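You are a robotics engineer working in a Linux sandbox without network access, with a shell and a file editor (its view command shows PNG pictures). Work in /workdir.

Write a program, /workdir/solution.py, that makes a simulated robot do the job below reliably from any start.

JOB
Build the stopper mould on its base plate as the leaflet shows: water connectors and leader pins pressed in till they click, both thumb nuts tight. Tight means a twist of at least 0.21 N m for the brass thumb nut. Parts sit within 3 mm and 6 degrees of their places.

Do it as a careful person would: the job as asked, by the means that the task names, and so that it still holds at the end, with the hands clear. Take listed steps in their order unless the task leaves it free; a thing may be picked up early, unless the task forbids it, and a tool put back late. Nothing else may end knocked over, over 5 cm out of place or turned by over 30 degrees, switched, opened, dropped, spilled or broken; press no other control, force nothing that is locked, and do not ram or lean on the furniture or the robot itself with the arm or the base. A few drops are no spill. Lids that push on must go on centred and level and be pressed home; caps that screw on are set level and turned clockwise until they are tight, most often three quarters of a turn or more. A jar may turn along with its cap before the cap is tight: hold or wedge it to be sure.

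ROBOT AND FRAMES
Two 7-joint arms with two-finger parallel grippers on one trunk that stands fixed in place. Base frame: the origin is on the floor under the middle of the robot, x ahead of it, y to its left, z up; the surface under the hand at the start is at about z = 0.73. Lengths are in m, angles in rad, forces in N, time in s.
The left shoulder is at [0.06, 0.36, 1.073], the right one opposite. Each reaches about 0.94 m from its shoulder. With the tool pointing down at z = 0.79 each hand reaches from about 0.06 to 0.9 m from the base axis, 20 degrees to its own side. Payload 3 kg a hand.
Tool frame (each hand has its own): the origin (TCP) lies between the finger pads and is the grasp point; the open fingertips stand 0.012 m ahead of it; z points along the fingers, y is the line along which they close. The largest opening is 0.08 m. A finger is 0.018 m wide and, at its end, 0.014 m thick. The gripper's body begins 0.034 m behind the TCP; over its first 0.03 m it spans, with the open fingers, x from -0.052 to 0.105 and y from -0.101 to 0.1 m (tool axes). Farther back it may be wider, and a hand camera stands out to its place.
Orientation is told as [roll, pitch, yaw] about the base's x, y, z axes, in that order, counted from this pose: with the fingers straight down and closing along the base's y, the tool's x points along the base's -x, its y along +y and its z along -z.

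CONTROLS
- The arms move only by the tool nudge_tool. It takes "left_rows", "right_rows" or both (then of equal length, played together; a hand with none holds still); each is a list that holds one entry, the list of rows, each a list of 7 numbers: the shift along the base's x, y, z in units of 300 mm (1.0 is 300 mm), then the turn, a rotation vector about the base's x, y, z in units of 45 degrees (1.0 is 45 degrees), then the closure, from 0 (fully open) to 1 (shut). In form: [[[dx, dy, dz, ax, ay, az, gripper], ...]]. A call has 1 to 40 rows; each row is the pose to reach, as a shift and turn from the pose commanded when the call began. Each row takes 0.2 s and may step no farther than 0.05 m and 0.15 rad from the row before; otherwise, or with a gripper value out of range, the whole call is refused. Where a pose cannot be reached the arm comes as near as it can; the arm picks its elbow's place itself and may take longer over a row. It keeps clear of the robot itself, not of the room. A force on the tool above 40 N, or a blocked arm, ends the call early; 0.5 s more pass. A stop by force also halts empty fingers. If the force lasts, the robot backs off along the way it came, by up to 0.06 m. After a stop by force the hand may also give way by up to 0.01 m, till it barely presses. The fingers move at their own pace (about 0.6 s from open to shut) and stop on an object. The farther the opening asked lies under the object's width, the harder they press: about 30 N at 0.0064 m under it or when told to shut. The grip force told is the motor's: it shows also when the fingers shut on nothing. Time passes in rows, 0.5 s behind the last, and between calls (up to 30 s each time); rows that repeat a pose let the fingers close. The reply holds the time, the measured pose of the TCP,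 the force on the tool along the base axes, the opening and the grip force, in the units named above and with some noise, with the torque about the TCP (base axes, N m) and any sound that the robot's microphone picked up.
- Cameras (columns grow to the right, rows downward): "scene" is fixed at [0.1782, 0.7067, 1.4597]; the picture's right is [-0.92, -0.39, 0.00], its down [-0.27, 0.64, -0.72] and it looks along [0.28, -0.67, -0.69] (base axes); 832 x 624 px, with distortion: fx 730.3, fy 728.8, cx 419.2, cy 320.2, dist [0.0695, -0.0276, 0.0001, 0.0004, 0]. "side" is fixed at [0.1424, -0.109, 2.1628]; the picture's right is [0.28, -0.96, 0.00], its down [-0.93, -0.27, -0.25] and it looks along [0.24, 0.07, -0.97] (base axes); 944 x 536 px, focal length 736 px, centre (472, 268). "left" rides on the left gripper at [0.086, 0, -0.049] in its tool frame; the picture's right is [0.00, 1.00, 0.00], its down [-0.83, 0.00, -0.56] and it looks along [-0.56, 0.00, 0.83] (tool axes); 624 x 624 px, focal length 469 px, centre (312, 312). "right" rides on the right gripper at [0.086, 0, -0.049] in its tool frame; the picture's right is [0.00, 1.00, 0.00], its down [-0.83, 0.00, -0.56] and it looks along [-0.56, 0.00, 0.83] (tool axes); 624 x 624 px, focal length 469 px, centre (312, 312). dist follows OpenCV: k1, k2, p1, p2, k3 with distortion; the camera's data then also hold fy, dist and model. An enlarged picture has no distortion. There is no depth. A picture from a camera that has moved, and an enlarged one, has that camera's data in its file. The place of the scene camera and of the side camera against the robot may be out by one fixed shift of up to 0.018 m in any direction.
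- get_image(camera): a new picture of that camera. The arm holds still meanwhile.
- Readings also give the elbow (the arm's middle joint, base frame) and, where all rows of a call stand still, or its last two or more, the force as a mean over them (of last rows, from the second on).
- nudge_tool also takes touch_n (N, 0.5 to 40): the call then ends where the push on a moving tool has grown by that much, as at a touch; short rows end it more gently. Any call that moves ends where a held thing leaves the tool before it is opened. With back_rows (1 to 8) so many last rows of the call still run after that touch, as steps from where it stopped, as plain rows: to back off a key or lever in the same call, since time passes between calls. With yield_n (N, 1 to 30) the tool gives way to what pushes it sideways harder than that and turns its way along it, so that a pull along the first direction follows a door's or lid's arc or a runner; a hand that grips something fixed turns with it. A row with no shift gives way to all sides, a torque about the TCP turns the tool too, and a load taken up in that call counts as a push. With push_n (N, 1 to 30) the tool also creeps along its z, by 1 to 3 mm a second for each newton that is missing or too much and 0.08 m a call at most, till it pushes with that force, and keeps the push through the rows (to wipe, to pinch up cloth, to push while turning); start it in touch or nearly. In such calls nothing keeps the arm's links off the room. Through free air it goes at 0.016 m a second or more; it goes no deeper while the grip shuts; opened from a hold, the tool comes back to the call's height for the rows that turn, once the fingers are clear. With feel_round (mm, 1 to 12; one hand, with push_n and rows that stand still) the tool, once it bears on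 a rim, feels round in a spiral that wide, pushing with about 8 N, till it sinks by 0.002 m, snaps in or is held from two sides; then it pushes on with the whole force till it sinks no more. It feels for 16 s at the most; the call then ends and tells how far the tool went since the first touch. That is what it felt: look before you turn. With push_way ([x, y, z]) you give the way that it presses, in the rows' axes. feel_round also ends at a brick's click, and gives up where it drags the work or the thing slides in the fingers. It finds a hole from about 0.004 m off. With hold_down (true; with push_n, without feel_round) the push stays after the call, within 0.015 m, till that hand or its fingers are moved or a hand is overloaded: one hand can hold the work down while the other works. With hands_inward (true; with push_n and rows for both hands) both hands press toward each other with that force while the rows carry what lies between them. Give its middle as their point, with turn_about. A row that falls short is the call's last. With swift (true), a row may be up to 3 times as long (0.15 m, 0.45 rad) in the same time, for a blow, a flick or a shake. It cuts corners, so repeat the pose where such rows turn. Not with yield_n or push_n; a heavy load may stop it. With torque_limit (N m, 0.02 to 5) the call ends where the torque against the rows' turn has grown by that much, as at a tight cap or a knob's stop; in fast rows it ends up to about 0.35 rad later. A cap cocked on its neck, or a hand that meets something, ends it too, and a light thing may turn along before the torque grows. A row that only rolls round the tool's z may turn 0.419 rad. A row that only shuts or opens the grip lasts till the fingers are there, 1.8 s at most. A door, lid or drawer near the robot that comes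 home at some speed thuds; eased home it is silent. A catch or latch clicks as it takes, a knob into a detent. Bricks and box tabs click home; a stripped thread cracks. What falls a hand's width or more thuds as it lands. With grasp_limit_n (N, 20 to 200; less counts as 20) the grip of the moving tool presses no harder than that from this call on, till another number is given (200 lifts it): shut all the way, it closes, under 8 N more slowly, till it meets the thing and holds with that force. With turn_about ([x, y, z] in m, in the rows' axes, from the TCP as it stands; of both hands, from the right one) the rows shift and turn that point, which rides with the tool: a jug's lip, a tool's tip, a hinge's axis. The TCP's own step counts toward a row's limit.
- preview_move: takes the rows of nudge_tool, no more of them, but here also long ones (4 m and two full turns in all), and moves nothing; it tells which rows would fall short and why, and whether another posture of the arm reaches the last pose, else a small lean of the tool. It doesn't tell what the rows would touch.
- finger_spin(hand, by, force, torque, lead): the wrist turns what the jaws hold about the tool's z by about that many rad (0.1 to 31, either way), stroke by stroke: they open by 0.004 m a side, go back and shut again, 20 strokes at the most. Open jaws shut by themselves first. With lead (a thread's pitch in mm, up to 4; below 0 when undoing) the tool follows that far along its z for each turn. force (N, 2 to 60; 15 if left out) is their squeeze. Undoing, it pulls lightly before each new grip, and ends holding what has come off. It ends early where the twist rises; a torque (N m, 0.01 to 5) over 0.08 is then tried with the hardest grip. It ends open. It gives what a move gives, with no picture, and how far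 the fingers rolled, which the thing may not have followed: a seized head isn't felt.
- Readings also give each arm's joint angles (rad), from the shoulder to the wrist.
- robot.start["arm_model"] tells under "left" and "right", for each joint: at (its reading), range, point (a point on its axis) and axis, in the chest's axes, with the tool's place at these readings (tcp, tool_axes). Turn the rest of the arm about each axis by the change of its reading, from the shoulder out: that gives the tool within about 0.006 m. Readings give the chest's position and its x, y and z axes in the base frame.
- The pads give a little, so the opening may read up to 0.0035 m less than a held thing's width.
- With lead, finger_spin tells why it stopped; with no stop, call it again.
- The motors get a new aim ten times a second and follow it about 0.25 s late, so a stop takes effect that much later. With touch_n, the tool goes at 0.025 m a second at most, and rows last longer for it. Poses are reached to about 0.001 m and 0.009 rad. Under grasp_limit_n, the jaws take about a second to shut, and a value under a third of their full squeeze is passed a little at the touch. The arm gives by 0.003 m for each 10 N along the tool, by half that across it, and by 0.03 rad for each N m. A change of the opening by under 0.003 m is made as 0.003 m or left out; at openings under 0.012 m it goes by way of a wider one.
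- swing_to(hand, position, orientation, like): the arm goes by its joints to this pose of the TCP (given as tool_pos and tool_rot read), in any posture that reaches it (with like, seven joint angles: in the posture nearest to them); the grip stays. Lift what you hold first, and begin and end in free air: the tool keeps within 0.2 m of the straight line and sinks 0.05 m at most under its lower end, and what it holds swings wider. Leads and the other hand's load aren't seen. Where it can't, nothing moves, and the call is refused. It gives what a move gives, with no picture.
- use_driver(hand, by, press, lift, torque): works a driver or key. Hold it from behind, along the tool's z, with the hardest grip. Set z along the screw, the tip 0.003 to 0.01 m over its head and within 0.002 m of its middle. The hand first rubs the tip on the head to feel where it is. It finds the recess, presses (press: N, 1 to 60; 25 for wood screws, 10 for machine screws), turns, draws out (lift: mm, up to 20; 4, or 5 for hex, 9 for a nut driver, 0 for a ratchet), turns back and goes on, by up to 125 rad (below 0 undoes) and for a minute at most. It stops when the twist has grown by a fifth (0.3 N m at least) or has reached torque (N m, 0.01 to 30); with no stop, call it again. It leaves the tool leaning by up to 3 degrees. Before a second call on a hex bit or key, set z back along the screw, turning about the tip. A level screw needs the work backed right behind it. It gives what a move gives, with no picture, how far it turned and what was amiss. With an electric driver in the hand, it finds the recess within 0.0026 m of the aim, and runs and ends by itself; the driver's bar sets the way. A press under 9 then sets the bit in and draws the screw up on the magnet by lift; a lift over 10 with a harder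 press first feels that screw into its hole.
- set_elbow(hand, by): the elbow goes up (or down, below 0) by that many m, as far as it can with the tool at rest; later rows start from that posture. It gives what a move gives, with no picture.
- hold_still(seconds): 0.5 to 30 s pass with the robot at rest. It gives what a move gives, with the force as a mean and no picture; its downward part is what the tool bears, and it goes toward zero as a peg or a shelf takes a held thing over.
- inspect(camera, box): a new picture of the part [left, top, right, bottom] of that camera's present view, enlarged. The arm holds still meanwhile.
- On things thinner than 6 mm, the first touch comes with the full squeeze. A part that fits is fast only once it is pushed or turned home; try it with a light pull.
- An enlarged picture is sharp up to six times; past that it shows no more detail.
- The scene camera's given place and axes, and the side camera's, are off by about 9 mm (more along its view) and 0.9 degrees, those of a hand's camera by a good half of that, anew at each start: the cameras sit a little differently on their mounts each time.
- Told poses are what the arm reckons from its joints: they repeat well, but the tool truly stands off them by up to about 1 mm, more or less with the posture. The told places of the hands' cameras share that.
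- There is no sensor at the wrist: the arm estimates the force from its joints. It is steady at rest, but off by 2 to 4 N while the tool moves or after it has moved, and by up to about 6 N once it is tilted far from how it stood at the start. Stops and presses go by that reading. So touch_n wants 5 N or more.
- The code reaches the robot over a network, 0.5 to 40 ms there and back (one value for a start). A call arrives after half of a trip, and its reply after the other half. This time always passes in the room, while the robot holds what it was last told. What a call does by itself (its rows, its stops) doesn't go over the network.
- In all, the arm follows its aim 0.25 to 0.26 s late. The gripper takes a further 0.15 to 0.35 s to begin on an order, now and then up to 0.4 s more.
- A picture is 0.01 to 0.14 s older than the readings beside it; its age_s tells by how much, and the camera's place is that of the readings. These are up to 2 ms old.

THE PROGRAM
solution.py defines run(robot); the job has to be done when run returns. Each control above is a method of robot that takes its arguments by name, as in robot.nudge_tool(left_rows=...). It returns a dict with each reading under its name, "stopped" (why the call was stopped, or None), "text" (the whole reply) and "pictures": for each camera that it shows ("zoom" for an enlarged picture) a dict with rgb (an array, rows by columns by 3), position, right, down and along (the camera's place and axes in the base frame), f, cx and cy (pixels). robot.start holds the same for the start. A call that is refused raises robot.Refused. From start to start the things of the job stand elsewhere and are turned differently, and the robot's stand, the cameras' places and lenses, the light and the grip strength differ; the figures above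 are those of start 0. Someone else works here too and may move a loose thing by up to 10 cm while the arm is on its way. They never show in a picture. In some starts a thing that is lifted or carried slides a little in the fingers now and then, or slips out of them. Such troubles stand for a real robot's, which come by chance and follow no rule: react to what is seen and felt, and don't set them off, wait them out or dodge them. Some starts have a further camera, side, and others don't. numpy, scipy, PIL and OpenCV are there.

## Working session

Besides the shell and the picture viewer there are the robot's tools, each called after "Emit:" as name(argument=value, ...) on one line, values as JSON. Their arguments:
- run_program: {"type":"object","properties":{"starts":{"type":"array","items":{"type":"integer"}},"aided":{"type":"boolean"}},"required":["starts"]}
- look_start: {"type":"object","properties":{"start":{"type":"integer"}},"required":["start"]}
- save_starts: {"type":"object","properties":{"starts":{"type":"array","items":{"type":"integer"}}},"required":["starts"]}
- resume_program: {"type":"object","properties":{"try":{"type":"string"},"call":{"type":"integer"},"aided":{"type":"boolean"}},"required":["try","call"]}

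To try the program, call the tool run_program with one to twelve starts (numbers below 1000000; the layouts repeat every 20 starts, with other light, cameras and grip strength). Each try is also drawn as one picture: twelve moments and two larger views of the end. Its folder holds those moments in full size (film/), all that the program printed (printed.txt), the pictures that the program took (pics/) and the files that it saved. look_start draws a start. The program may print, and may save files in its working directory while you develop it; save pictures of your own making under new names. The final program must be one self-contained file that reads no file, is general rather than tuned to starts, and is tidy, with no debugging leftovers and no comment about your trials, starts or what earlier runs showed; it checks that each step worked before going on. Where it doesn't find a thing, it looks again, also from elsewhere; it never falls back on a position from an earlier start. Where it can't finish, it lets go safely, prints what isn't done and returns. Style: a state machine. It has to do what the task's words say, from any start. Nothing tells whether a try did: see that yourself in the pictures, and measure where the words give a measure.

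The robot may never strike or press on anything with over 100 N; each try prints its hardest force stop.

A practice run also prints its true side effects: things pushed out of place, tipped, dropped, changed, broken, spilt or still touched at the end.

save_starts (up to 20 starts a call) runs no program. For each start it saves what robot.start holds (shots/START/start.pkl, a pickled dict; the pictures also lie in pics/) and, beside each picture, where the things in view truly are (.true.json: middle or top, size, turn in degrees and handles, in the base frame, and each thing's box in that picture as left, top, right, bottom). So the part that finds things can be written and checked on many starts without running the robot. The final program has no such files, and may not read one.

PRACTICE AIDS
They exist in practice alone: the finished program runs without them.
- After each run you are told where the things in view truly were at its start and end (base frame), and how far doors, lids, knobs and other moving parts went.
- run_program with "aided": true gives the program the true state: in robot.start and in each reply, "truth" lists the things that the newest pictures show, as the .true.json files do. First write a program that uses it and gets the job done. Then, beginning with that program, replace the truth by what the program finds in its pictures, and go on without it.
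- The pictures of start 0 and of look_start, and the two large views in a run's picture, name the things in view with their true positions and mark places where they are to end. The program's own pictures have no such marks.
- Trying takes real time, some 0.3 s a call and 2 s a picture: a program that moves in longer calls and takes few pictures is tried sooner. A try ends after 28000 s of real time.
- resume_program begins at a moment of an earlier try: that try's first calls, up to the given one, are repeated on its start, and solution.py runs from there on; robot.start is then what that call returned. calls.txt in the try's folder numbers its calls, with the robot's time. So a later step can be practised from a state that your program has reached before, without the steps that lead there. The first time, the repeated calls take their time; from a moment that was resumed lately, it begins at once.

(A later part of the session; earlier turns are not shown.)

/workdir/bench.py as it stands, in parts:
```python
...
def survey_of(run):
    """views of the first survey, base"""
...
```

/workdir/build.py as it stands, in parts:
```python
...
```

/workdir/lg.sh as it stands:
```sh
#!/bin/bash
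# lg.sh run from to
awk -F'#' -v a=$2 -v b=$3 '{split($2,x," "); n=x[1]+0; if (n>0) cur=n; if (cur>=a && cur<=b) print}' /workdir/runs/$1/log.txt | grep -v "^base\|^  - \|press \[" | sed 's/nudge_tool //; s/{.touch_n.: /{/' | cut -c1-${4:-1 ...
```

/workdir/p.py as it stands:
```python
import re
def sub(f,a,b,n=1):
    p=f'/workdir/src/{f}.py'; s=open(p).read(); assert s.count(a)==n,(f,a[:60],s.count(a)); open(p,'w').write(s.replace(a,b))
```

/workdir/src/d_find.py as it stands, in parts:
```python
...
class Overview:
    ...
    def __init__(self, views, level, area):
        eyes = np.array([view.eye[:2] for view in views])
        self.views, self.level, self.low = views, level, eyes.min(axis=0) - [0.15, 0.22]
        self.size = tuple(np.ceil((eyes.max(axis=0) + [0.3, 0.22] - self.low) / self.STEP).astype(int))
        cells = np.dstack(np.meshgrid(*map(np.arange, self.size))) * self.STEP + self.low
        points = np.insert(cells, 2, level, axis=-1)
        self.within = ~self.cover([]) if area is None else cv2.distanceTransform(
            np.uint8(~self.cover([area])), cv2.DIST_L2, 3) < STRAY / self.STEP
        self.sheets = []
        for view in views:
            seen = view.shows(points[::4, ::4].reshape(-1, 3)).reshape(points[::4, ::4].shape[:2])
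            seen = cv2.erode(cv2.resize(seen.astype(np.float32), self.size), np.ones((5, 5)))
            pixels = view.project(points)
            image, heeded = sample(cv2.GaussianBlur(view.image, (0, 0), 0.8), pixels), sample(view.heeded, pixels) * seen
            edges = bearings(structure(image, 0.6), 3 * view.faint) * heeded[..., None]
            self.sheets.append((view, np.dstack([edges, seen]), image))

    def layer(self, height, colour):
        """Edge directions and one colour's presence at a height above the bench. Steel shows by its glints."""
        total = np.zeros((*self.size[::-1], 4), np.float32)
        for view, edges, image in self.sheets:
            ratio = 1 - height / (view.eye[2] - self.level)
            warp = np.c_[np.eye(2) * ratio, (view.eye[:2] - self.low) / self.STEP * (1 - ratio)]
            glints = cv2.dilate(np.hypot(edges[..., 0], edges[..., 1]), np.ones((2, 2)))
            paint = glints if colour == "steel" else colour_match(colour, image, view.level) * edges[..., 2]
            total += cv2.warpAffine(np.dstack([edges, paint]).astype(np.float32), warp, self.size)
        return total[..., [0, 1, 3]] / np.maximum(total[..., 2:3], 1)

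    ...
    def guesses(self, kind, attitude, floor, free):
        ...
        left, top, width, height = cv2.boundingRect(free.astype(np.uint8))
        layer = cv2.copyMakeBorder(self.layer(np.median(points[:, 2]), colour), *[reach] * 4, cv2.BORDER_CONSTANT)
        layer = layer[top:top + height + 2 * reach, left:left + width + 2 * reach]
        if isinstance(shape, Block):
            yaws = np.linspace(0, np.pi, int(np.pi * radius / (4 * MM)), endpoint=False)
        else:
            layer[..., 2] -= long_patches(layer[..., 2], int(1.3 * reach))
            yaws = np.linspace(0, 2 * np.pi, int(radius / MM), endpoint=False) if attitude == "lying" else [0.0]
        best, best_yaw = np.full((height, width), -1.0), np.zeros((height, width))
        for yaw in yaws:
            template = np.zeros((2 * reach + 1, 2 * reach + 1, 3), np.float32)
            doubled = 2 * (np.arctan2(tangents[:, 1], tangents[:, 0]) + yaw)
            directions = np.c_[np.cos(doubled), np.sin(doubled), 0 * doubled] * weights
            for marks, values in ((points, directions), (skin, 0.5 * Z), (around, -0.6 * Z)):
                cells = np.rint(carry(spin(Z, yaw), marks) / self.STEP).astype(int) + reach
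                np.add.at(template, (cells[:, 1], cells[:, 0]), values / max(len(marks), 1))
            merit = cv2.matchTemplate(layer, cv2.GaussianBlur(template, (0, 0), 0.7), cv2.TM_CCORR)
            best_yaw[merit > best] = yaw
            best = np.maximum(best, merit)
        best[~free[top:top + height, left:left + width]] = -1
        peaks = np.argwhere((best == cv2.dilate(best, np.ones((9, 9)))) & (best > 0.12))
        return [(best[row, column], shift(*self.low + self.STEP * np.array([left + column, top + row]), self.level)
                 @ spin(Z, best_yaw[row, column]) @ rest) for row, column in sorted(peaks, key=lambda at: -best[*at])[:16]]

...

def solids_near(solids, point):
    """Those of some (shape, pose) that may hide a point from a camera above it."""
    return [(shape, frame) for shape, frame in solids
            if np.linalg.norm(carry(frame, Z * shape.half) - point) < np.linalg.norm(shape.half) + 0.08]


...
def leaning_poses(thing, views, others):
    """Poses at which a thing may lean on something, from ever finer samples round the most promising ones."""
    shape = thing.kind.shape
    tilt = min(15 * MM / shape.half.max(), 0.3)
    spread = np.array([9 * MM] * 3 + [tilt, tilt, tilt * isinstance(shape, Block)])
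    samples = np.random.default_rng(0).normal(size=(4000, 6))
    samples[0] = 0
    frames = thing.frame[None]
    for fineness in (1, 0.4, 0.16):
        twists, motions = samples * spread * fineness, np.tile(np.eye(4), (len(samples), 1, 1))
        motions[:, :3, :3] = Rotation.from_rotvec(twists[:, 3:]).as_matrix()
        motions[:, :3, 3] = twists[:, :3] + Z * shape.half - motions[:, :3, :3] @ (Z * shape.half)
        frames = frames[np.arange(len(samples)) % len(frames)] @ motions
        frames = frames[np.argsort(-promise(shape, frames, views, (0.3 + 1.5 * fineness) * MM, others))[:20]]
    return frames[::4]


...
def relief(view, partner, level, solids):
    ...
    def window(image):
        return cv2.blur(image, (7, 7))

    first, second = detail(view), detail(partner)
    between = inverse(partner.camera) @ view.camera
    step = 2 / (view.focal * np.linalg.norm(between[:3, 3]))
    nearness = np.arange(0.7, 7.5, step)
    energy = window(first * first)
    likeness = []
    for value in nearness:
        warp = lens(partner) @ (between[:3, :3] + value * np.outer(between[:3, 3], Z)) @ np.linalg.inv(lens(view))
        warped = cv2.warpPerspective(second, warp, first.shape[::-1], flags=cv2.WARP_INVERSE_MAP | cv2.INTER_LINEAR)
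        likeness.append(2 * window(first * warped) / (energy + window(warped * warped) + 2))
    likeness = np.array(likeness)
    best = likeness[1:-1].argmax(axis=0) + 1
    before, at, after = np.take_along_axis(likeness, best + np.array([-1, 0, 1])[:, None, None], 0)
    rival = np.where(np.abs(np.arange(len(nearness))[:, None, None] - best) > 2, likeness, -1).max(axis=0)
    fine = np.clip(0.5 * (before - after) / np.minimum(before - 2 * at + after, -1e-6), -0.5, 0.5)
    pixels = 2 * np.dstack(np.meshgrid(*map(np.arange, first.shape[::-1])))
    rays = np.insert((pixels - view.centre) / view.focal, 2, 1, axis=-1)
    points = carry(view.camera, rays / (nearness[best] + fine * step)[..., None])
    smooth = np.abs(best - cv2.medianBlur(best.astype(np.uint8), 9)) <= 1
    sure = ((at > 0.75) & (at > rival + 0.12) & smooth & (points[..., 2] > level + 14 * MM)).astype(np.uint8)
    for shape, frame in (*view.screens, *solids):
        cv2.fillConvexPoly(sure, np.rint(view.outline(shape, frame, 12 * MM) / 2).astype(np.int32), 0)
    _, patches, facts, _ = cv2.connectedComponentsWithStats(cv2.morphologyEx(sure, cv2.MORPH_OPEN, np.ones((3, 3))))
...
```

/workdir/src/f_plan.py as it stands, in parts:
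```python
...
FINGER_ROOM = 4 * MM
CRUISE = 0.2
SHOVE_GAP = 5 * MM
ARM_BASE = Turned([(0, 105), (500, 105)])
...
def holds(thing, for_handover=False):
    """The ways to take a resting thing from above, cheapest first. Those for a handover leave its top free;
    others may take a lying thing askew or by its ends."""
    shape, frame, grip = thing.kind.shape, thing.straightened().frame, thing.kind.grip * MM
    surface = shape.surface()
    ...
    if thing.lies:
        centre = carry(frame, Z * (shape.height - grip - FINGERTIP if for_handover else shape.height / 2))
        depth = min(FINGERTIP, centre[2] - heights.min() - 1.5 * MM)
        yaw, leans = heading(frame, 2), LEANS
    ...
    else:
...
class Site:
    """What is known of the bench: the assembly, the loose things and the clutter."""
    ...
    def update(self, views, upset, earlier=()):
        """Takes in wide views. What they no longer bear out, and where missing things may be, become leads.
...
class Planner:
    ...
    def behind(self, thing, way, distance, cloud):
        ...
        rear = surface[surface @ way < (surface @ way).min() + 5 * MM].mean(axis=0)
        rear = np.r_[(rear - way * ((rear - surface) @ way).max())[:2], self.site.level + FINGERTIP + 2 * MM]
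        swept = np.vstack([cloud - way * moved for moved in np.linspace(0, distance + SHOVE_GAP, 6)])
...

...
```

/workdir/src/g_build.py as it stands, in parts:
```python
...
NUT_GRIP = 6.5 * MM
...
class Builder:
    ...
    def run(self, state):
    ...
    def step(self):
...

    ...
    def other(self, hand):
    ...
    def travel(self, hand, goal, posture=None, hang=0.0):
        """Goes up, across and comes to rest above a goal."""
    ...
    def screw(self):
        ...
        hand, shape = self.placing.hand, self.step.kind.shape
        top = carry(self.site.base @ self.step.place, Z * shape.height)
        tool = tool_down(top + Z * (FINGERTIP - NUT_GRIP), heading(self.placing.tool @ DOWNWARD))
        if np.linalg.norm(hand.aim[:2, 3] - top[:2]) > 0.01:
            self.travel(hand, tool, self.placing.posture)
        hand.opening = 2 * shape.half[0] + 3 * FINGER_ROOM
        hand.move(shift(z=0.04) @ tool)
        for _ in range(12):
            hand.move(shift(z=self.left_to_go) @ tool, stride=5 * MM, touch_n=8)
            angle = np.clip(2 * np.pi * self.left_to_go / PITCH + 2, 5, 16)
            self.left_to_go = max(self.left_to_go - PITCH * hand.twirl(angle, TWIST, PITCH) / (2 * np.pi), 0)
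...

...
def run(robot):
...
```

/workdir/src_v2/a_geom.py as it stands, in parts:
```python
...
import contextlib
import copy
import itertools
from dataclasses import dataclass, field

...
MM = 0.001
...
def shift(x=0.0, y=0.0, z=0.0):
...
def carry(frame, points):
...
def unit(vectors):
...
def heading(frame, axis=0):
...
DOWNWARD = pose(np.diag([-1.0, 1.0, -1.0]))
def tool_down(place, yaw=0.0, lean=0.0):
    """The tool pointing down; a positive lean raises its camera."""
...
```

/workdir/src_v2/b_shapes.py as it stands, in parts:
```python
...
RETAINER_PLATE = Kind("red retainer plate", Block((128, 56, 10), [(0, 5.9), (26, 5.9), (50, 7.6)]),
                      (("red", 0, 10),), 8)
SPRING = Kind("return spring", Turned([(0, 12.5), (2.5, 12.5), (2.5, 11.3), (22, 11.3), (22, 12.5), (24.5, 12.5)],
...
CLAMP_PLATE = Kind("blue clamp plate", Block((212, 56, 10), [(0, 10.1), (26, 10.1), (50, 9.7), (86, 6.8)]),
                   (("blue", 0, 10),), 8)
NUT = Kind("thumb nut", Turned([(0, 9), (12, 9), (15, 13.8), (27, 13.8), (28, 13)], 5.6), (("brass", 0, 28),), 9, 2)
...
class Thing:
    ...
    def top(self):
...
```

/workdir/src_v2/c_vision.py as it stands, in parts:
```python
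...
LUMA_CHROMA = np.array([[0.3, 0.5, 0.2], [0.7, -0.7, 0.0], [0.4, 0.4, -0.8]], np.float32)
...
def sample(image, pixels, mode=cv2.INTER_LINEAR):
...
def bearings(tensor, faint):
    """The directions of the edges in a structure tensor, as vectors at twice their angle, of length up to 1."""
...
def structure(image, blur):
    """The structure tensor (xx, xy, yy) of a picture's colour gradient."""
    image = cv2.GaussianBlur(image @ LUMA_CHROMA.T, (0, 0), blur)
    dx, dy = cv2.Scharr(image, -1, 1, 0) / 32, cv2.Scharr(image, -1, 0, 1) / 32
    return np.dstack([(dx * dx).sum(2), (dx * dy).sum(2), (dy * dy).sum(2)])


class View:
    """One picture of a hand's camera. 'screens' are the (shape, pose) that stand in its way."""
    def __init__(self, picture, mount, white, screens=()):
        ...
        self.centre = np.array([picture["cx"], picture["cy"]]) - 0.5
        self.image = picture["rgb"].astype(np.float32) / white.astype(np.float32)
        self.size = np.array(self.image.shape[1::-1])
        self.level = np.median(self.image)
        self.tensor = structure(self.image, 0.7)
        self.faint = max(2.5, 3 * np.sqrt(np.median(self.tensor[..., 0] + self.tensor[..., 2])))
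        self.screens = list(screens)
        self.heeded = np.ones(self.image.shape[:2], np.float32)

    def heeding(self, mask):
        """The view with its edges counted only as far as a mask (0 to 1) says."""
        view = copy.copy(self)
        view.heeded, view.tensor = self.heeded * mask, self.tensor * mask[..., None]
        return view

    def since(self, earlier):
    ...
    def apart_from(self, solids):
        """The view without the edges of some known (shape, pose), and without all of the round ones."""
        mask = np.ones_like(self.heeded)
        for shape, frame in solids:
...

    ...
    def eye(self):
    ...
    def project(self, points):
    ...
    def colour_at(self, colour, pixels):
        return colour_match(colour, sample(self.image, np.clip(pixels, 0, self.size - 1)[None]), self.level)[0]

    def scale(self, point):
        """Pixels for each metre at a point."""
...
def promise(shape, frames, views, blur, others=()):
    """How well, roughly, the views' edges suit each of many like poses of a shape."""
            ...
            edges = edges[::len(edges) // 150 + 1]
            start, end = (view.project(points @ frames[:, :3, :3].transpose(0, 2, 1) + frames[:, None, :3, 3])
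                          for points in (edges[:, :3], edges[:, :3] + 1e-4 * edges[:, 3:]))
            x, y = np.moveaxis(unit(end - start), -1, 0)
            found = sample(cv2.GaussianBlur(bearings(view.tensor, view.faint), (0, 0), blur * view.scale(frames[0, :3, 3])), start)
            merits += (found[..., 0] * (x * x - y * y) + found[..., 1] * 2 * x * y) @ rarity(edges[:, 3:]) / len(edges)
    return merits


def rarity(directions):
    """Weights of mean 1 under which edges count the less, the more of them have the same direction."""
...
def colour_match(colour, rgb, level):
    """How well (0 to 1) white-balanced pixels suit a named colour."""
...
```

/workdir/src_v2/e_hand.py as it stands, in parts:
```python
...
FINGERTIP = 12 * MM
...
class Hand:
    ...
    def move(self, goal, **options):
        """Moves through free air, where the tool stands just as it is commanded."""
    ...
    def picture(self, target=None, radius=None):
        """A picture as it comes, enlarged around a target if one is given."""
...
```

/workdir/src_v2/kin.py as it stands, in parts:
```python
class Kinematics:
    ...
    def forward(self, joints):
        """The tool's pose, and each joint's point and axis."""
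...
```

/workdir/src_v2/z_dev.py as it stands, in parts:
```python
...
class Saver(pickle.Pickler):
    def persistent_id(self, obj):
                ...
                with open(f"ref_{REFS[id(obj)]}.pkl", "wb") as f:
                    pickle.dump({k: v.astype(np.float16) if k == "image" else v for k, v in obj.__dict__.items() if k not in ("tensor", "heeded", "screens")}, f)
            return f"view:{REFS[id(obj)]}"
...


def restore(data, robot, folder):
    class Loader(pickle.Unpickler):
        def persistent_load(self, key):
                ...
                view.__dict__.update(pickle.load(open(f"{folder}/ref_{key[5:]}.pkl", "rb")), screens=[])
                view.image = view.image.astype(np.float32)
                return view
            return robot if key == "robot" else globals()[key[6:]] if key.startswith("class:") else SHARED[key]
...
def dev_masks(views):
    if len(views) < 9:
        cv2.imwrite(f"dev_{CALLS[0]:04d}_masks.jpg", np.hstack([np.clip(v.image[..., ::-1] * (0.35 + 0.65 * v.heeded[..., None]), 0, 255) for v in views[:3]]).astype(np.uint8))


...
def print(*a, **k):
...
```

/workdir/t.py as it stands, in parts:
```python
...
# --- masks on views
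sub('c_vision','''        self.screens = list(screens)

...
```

```bash
cd /workdir; python3 - <<'E'
exec(open('p.py').read())
sub('a_geom','import copy\n','import copy\nimport functools\n')
sub('c_vision','''    image = cv2.GaussianBlur(image @ LUMA_CHROMA.T, (0, 0), blur)
    dx, dy = cv2.Scharr(image, -1, 1, 0) / 32, cv2.Scharr(image, -1, 0, 1) / 32
    return np.dstack([(dx * dx).sum(2), (dx * dy).sum(2), (dy * dy).sum(2)])
''','''    image = cv2.GaussianBlur(cv2.transform(image, LUMA_CHROMA / 32), (0, 0), blur)
    dx, dy = cv2.Scharr(image, -1, 1, 0), cv2.Scharr(image, -1, 0, 1)
    return cv2.merge([cv2.transform(product, np.ones((1, 3))) for product in (dx * dx, dx * dy, dy * dy)])
''')
sub('c_vision','''        self.image = picture["rgb"].astype(np.float32) / white.astype(np.float32)
        self.size = np.array(self.image.shape[1::-1])
        self.level = np.median(self.image)
        self.tensor = structure(self.image, 0.7)
        self.faint = max(2.5, 3 * np.sqrt(np.median(self.tensor[..., 0] + self.tensor[..., 2])))
        self.screens = list(screens)
        self.heeded = np.ones(self.image.shape[:2], np.float32)

    def heeding(self, mask):
        """The view with its edges counted only as far as a mask (0 to 1) says."""
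        view = copy.copy(self)
        view.heeded, view.tensor = self.heeded * mask, self.tensor * mask[..., None]
        return view
''','''        self.rgb, self.white = np.ascontiguousarray(picture["rgb"], np.uint8), white.astype(np.float32)
        self.size = np.array(self.rgb.shape[1::-1])
        self.screens = list(screens)
        self.heeded = np.full(self.rgb.shape[:2], 255, np.uint8)
        self.level = np.median(self.image)
        self.faint = max(2.5, 3 * np.sqrt(np.median(self.tensor[..., 0] + self.tensor[..., 2])))

    @property
    def image(self):
        return cv2.transform(np.float32(self.rgb), np.diag(1 / self.white))

    @property
    @functools.lru_cache(maxsize=6)
    def tensor(self):
        """The heeded edges. They take much memory, so only those of the last few views are kept."""
        return structure(self.image, 0.7) * cv2.merge([np.float32(self.heeded) / 255] * 3)

    def heeding(self, mask):
        """The view with its edges counted only as far as a mask (0 to 1) says."""
        view = copy.copy(self)
        view.heeded = np.uint8(self.heeded * mask)
        return view
''')
sub('c_vision','mask = np.ones_like(self.heeded)','mask = np.ones_like(self.heeded)')
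sub('c_vision','return colour_match(colour, sample(self.image, np.clip(pixels, 0, self.size - 1)[None]), self.level)[0]','return colour_match(colour, sample(self.rgb, np.clip(pixels, 0, self.size - 1)[None]) / self.white, self.level)[0]')
sub('d_find','''            pixels = view.project(points)
            image, heeded = sample(cv2.GaussianBlur(view.image, (0, 0), 0.8), pixels), sample(view.heeded, pixels) * seen
            edges = bearings(structure(image, 0.6), 3 * view.faint) * heeded[..., None]
            self.sheets.append((view, np.dstack([edges, seen]), image))
''','''            left, top, width, height = cv2.boundingRect(np.uint8(seen > 0))
            seen, pixels = seen[top:top + height, left:left + width], view.project(points[top:top + height, left:left + width])
            rgb, heeded = sample(cv2.GaussianBlur(view.rgb, (0, 0), 0.8), pixels), sample(view.heeded, pixels) * seen / 255
            edges = bearings(structure(rgb / view.white, 0.6), 3 * view.faint) * heeded[..., None]
            self.sheets.append((view, np.array([left, top]), np.dstack([edges, seen]).astype(np.float16), rgb))
''')
sub('d_find','''        for view, edges, image in self.sheets:
            ratio = 1 - height / (view.eye[2] - self.level)
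            warp = np.c_[np.eye(2) * ratio, (view.eye[:2] - self.low) / self.STEP * (1 - ratio)]
''','''        for view, corner, edges, rgb in self.sheets:
            edges, ratio = np.float32(edges), 1 - height / (view.eye[2] - self.level)
            warp = np.c_[np.eye(2) * ratio, (view.eye[:2] - self.low) / self.STEP * (1 - ratio) + corner * ratio]
''')
sub('d_find','colour_match(colour, image, view.level) * edges[..., 2]','colour_match(colour, rgb / view.white, view.level) * edges[..., 2]')
sub('d_find','''        frames = frames[np.argsort(-promise(shape, frames, views, (0.3 + 1.5 * fineness) * MM, others))[:20]]
''','''        frames = frames[np.argsort(-promise(shape, frames, views, (0.3 + 1.5 * fineness) * MM, others))[:20]]
''')
sub('c_vision','''            start, end = (view.project(points @ frames[:, :3, :3].transpose(0, 2, 1) + frames[:, None, :3, 3])
                          for points in (edges[:, :3], edges[:, :3] + 1e-4 * edges[:, 3:]))
            x, y = np.moveaxis(unit(end - start), -1, 0)
            found = sample(cv2.GaussianBlur(bearings(view.tensor, view.faint), (0, 0), blur * view.scale(frames[0, :3, 3])), start)
            merits += (found[..., 0] * (x * x - y * y) + found[..., 1] * 2 * x * y) @ rarity(edges[:, 3:]) / len(edges)
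''','''            weights = rarity(edges[:, 3:]) / len(edges)
            field = cv2.GaussianBlur(bearings(view.tensor, view.faint), (0, 0), blur * view.scale(frames[0, :3, 3]))
            for some in np.array_split(np.arange(len(frames)), 10):
                start, end = (view.project(points @ frames[some, :3, :3].transpose(0, 2, 1) + frames[some, None, :3, 3])
                              for points in (edges[:, :3], edges[:, :3] + 1e-4 * edges[:, 3:]))
                x, y = np.moveaxis(unit(end - start), -1, 0)
                found = sample(field, start)
                merits[some] += (found[..., 0] * (x * x - y * y) + found[..., 1] * 2 * x * y) @ weights
''')
sub('a_geom','from dataclasses import dataclass, field','from dataclasses import dataclass')
sub('d_find','''    likeness = []
    for value in nearness:
''','''    likeness = np.zeros((len(nearness), *first.shape), np.float32)
    for layer, value in zip(likeness, nearness):
''')
sub('d_find','''        likeness.append(2 * window(first * warped) / (energy + window(warped * warped) + 2))
    likeness = np.array(likeness)
    best = likeness[1:-1].argmax(axis=0) + 1
    before, at, after = np.take_along_axis(likeness, best + np.array([-1, 0, 1])[:, None, None], 0)
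    rival = np.where(np.abs(np.arange(len(nearness))[:, None, None] - best) > 2, likeness, -1).max(axis=0)
''','''        layer[:] = 2 * window(first * warped) / (energy + window(warped * warped) + 2)
    best = np.array([row.argmax(axis=0) + 1 for row in likeness[1:-1].swapaxes(0, 1)])
    before, at, after = np.take_along_axis(likeness, best + np.array([-1, 0, 1])[:, None, None], 0)
    np.put_along_axis(likeness, np.clip(best + np.arange(-2, 3)[:, None, None], 0, len(nearness) - 1), -1, 0)
    rival = likeness.max(axis=0)
''')
sub('z_dev','''pickle.dump({k: v.astype(np.float16) if k == "image" else v for k, v in obj.__dict__.items() if k not in ("tensor", "heeded", "screens")}, f)''','''pickle.dump({k: v for k, v in obj.__dict__.items() if k not in ("heeded", "screens")}, f)''')
sub('z_dev','''                view.image = view.image.astype(np.float32)
''','''                if "image" in view.__dict__:
                    view.rgb, view.white = np.uint8(np.clip(view.__dict__.pop("image") / 1.1, 0, 255)), np.float32([1 / 1.1] * 3)
                view.heeded = np.full(view.rgb.shape[:2], 255, np.uint8)
''')
sub('z_dev','0.65 * v.heeded[..., None])','0.65 / 255 * v.heeded[..., None])')
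E
grep -n "field(" src/*.py; python3 /tmp/mem.py
```

```text
import 94 MB now, peak 94
views 171 MB now, peak 184
update 38 211 MB now, peak 223
relief 2 212 MB now, peak 246
[('rrp', np.float64(0.95)), ('bcp', np.float64(0.93)), ('rb', np.float64(0.87)), ('bep', np.float64(0.86)), ('scp', np.float64(0.85)), ('rb', np.float64(0.8)), ('pr', np.float64(0.77)), ('lr', np.float64(0.74)), ('ep', np.float64(0.65)), ('ep', np.float64(0.76)), ('ep', np.float64(0.6))] 9457 70
upset 28 224 MB now, peak 246
```

```bash
cd /workdir; cat > /tmp/prof.py <<'E'
import cProfile,pstats
exec(open('bench.py').read())
V,base=survey_of('026_start34')
site=Site(base)
cProfile.run('site.update(V,False)','/tmp/p.out')
pstats.Stats('/tmp/p.out').sort_stats('tottime').print_stats(14)
print(View.tensor.fget.cache_info())
E
python3 /tmp/prof.py | grep -v "^$" | cut -c1-140 | tail -18; cat src/kin.py
```

```text
   Ordered by: internal time
   List reduced from 298 to 14 due to restriction <14>
   ncalls  tottime  percall  cumtime  percall filename:lineno(function)
      546   24.790    0.045   24.790    0.045 {matchTemplate}
       13    0.768    0.059   27.692    2.130 d_find:63(guesses)
     6550    0.713    0.000    0.713    0.000 {remap}
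   212707    0.709    0.000    0.709    0.000 {method 'reduce' of 'numpy.ufunc' objects}
     4816    0.702    0.000    2.952    0.001 c_vision:123(edge_strength)
      208    0.628    0.003    0.628    0.003 {warpAffine}
       13    0.496    0.038    1.584    0.122 d_find:33(layer)
    21328    0.477    0.000    0.596    0.000 c_vision:161(match)
     2358    0.437    0.000    2.581    0.001 b_shapes:58(edges)
    33796    0.429    0.000    1.418    0.000 b_shapes:12(line)
      800    0.413    0.001    0.413    0.001 {GaussianBlur}
      935    0.388    0.000    9.596    0.010 c_vision:181(fit)
     4816    0.383    0.000    8.438    0.002 c_vision:146(__init__)
CacheInfo(hits=4610, misses=238, maxsize=6, currsize=6)

class Kinematics:
    """One arm's joints, from the model that the robot tells."""

    EASY = np.array([0.3, 0.2, 0.0, 2.0, 0.0, 1.2, -0.8])
    STIFFNESS = np.array([0.25, 0.1, 1.0, 0.1, 0.3, 0.15, 0.05])
    MARGIN = 0.08

    def __init__(self, model, chest):
        self.zero = np.array(model["at"])
        self.low, self.high = np.array(model["range"]).T
        self.points = np.array(model["point"]) + chest
        self.axes = unit(np.array(model["axis"]))
        turn = Rotation.from_matrix(np.array(model["tool_axes"]).T).as_matrix()
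        self.tool = pose(turn, np.array(model["tcp"]) + chest)

    def forward(self, joints):
        """The tool's pose, and each joint's point and axis."""
        turn, place = np.eye(3), np.zeros(3)
        points, axes = np.zeros((7, 3)), np.zeros((7, 3))
        for i, angle in enumerate(joints - self.zero):
            points[i], axes[i] = turn @ self.points[i] + place, turn @ self.axes[i]
            turn = turn @ rotation(self.axes[i] * angle)
            place = points[i] - turn @ self.points[i]
        return pose(turn, place) @ self.tool, points, axes

    def follow(self, goal, joints, relax=0.0):
        """Joint angles near the given ones that reach the goal, or None."""
        low, high = self.low + self.MARGIN, self.high - self.MARGIN
        joints = np.clip(joints, low, high)
        for step in range(40):
            tool, points, axes = self.forward(joints)
            error = np.r_[goal[:3, 3] - tool[:3, 3],
                          0.3 * cv2.Rodrigues(goal[:3, :3] @ tool[:3, :3].T)[0][:, 0]]
            pull = relax * self.STIFFNESS * (self.EASY - joints) * (step < 20)
            if np.linalg.norm(error) < 3e-4 and not pull.any():
                return joints
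            jacobian = np.vstack([np.cross(axes, tool[:3, 3] - points).T, 0.3 * axes.T])
            free = np.ones(7)
            for _ in range(2):
                active = jacobian * free
                change = pull * free + active.T @ np.linalg.solve(
                    active @ active.T + 2e-4 * np.eye(6), error - active @ pull)
                free = free * ((joints + change > low) & (joints + change < high))
                if free.all():
                    break
            joints = np.clip(joints + change * min(1, 0.5 / (np.abs(change).max() + 1e-9)), low, high)
        return None

    def strain(self, joints):
        """How far a posture is from an easy one, and how near the joints' ends."""
        room = np.minimum(joints - self.low, self.high - joints)
        return (self.STIFFNESS @ (joints - self.EASY) ** 2
                + 8 * np.sum(np.maximum(0.4 - room, 0) ** 2) + 3 * max(0.9 - joints[3], 0))

    def room(self, joints, cloud):
        """How far the forearm and the wrist keep from a cloud of points."""
        _, points, axes = self.forward(joints)
        forearm = points[4] + np.outer((0, 0.2, 0.4), points[3] - points[4])
        balls = (forearm[:, None] + np.outer((-0.07, 0, 0.07), axes[5])).reshape(-1, 3)
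        cloud = cloud[cloud[:, 2] > balls[:, 2].min() - 0.08]
        return np.linalg.norm(cloud[:, None] - balls, axis=2).min(initial=1) - 0.06

    def solve(self, goal):
        """The easiest posture that reaches the goal, or None."""
        offset = goal[:2, 3] - self.points[0, :2]
        swing = np.arctan2(offset[1], offset[0]) * self.axes[0, 2]
        found = []
        for forearm in (0.0,) if goal[2, 2] < -0.9 else (0.0, 1.2, -1.2):
            seed = np.array([swing, 0.3, 0.0, 2.0, forearm, 1.2, -0.8])
            tool, _, axes = self.forward(seed)
            rest = tool[:3, :3].T @ align(goal[:3, 2], tool[:3, 2]) @ goal[:3, 0]
            seed[6] += np.arctan2(rest[1], rest[0]) * np.sign(axes[6] @ tool[:3, 2])
            for relax in (0.5, 0.0):
                joints = self.follow(goal, seed, relax)
                if joints is not None:
                    found.append(joints)
                    break
        return min(found, key=self.strain, default=None)
```

```bash
cd /workdir; python3 - <<'E'
exec(open('p.py').read())
sub('d_find','''        best, best_yaw = np.full((height, width), -1.0), np.zeros((height, width))
''','''        best, best_yaw = np.full((height, width), -1, np.float32), np.zeros((height, width))
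        correlate = correlator(layer)
''')
sub('d_find','merit = cv2.matchTemplate(layer, cv2.GaussianBlur(template, (0, 0), 0.7), cv2.TM_CCORR)','merit = correlate(cv2.GaussianBlur(template, (0, 0), 0.7))[:height, :width]')
sub('d_find','''def solids_near(''','''def correlator(image):
    """A function that correlates an image with a template, summed over the channels."""
    rows, columns = map(cv2.getOptimalDFTSize, image.shape[:2])

    def spectra(source):
        return [cv2.dft(cv2.copyMakeBorder(plane, 0, rows - plane.shape[0], 0, columns - plane.shape[1], cv2.BORDER_CONSTANT),
                        nonzeroRows=len(plane)) for plane in cv2.split(source)]

    own = spectra(image)
    return lambda template: cv2.idft(sum(cv2.mulSpectrums(a, b, 0, conjB=True) for a, b in zip(own, spectra(template))),
                                     flags=cv2.DFT_SCALE | cv2.DFT_REAL_OUTPUT)


def solids_near(''')
sub('g_build','''        top = carry(self.site.base @ self.step.place, Z * shape.height)
        tool = tool_down(top + Z * (FINGERTIP - NUT_GRIP), heading(self.placing.tool @ DOWNWARD))
        if np.linalg.norm(hand.aim[:2, 3] - top[:2]) > 0.01:
            self.travel(hand, tool, self.placing.posture)
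        hand.opening = 2 * shape.half[0] + 3 * FINGER_ROOM
        hand.move(shift(z=0.04) @ tool)
        for _ in range(12):
            hand.move(shift(z=self.left_to_go) @ tool, stride=5 * MM, touch_n=8)
''','''        home = carry(self.site.base @ self.step.place, Z * (shape.height + FINGERTIP - NUT_GRIP))

        def above(height, like):
            return tool_down(home + Z * height, heading(like @ DOWNWARD))

        if np.linalg.norm((hand.aim[:3, 3] - home)[:2]) > 0.01:
            self.travel(hand, above(0, self.placing.tool), self.placing.posture)
        hand.opening = 2 * shape.half[0] + 3 * FINGER_ROOM
        hand.move(above(0.04, hand.aim))
        for _ in range(12):
            hand.move(above(self.left_to_go, hand.aim), stride=5 * MM, touch_n=8)
''')
sub('f_plan','heights.min() - 1.5 * MM)','heights.min() - TIP_ROOM)')
sub('f_plan','''CRUISE = 0.2
''','''TIP_ROOM = 2.7 * MM
CRUISE = 0.2
''')
sub('f_plan','self.site.level + FINGERTIP + 2 * MM]','self.site.level + FINGERTIP + TIP_ROOM]')
sub('b_shapes','(("red", 0, 10),), 8)','(("red", 0, 10),), 7.3)')
sub('b_shapes','(("blue", 0, 10),), 8)','(("blue", 0, 10),), 7.3)')
E
python3 /tmp/mem.py; bash lg.sh 026_start30 312 326 200; sed -n 315,326p runs/026_start30/calls.txt
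```

```text
import 95 MB now, peak 95
views 172 MB now, peak 185
update 16 212 MB now, peak 224
relief 2 213 MB now, peak 247
[('rrp', np.float64(0.95)), ('bcp', np.float64(0.93)), ('rb', np.float64(0.87)), ('bep', np.float64(0.86)), ('scp', np.float64(0.85)), ('rb', np.float64(0.8)), ('pr', np.float64(0.77)), ('lr', np.float64(0.74)), ('ep', np.float64(0.65)), ('ep', np.float64(0.76)), ('ep', np.float64(0.6))] 9457 70
upset 15 215 MB now, peak 247
    #313 t=606 right {8} z=0.9103 F=[-1.2, -0.2, -2.2] w=0.0558 g=42.6  
    #314 held: near 0.93 far 0.94 [0.73 0.19] shift [-0.66 -0.62  0.01] turn 0.4
    #316 t=615 right {10} z=0.8155 F=[-1.1, -0.4, -3.8] w=0.0558 g=43.2  
    short -1.0
    #317 t=617 right {} z=0.8154 F=[-0.6, -1.3, -1.3] w=0.0647 g=0.1  
    #319 check: score 0.93 shift [ 0.05  0.08 -0.3 ] tilt 0.3 base [-0.    0.34 -0.1 ]
== #319 take 10 riser block right>right aside=False
take: the right arm could not swing (it found no way there; nothing moved)
315 607.8 s nudge_tool
316 615.0 s nudge_tool
317 616.8 s nudge_tool
318 619.2 s nudge_tool
319 619.7 s get_image
320 624.2 s nudge_tool
321 626.0 s nudge_tool
322 627.7 s nudge_tool
323 629.9 s nudge_tool
324 631.4 s nudge_tool
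325 633.9 s swing_to
326 634.1 s get_image
```

```bash
cd /workdir; cat > /tmp/a.py <<'E'
exec(open('off.py').read())
for run,c,n in (('026_start30',319,'take'),('026_start30',323,'recover')):
    f=f'/workdir/runs/{run}/state_{c:04d}_{n}.pkl'
    b=restore(open(f,'rb').read(),None,os.path.dirname(f))
    t=b.taking.tool; h=b.taking.hand; print(run,c,'goal',t[:3,3]*1e3,'z axis',t[:3,2],'posture',b.taking.posture,'now',h.tool[:3,3]*1e3,h.joints, 'other', b.other(h).tool[:3,3], b.other(h).joints)
    print(h.arm.forward(b.taking.posture)[1]*1e3)
    print(b.taking.cost,b.placing.cost)
print(h.arm.low,h.arm.high, b.other(h).arm.forward(b.other(h).joints)[1]*1e3)
E
python3 /tmp/a.py; grep -A3 "^== #3[3-9].* take 10" runs/026_start30/log.txt | cut -c1-150
```

```text
026_start30 319 goal [237.99 288.16 780.46] z axis [-0.1   0.24 -0.97] posture [ 1.08  0.76  0.22  1.85  0.06  0.35 -0.79] now [410.4  83.3 885.9] [ 0.73  0.33  0.17  2.17 -0.09  0.66 -0.61] other [0.4  0.62 1.1 ] [-0.43 -0.39 -0.2   2.4  -0.08  1.14 -0.58]
[[  60.   -360.   1073.1 ]
 [  60.   -360.   1073.1 ]
 [ 163.3  -168.77 1302.52]
 [ 175.05 -108.77 1247.16]
 [ 222.42  159.73  964.35]
 [ 222.42  159.73  964.35]
 [ 247.68  264.17  877.09]]
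0.768489587314121 4.206740262642212
026_start30 323 goal [237.99 288.16 780.46] z axis [-0.1   0.24 -0.97] posture [ 1.08  0.76  0.22  1.85  0.06  0.35 -0.79] now [324.6 185.5 929.5] [ 0.8   0.32  0.31  2.08 -0.03  0.66 -0.65] other [0.4  0.62 1.1 ] [-0.43 -0.39 -0.2   2.4  -0.08  1.14 -0.58]
[[  60.   -360.   1073.1 ]
 [  60.   -360.   1073.1 ]
 [ 163.3  -168.77 1302.52]
 [ 175.05 -108.77 1247.16]
 [ 222.42  159.73  964.35]
 [ 222.42  159.73  964.35]
 [ 247.68  264.17  877.09]]
0.768489587314121 4.206740262642212
[-2.86 -1.73 -2.86  0.1  -2.86 -0.58 -3.65] [2.86 1.73 2.86 3.04 2.86 3.12 2.08] [[  60.    360.   1073.1 ]
 [  60.    360.   1073.1 ]
 [ -49.27  309.44 1365.3 ]
 [  11.62  355.8  1396.03]
 [ 327.13  572.32 1307.33]
 [ 327.13  572.32 1307.33]
 [ 400.16  620.53 1199.93]]
== #347 take 10 riser block right>right aside=False
    #350 take: score 0.91 edges 0.91 moved [0.61 0.29 0.  ] turn 0.0
    #352 t=683 nudge_tool right {'touch_n': 8} z=0.7817 F=[-0.5, 1.0, 1.3] w=0.0638 g=0.0  
    #353 t=685 nudge_tool right {} z=0.7818 F=[-0.4, 1.2, 0.6] w=0.0558 g=43.1  
```

View /workdir/runs/026_start30/film.png

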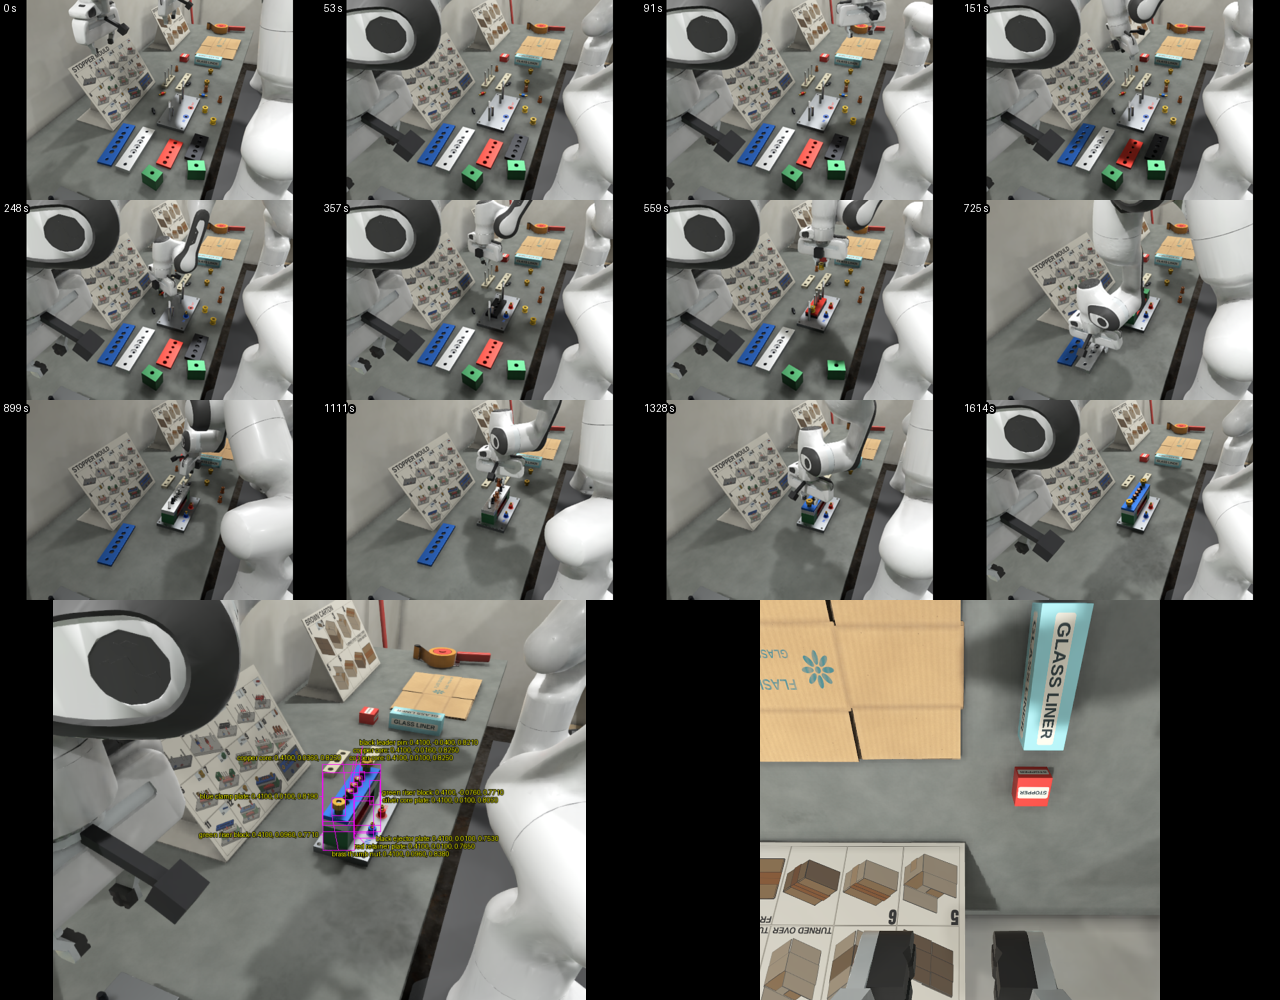

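```bash
cd /workdir
python3 build.py dev; rm -rf runs/026_start{21,23,25,26,28,36,39}/.link
```

```text
2412 lines
```

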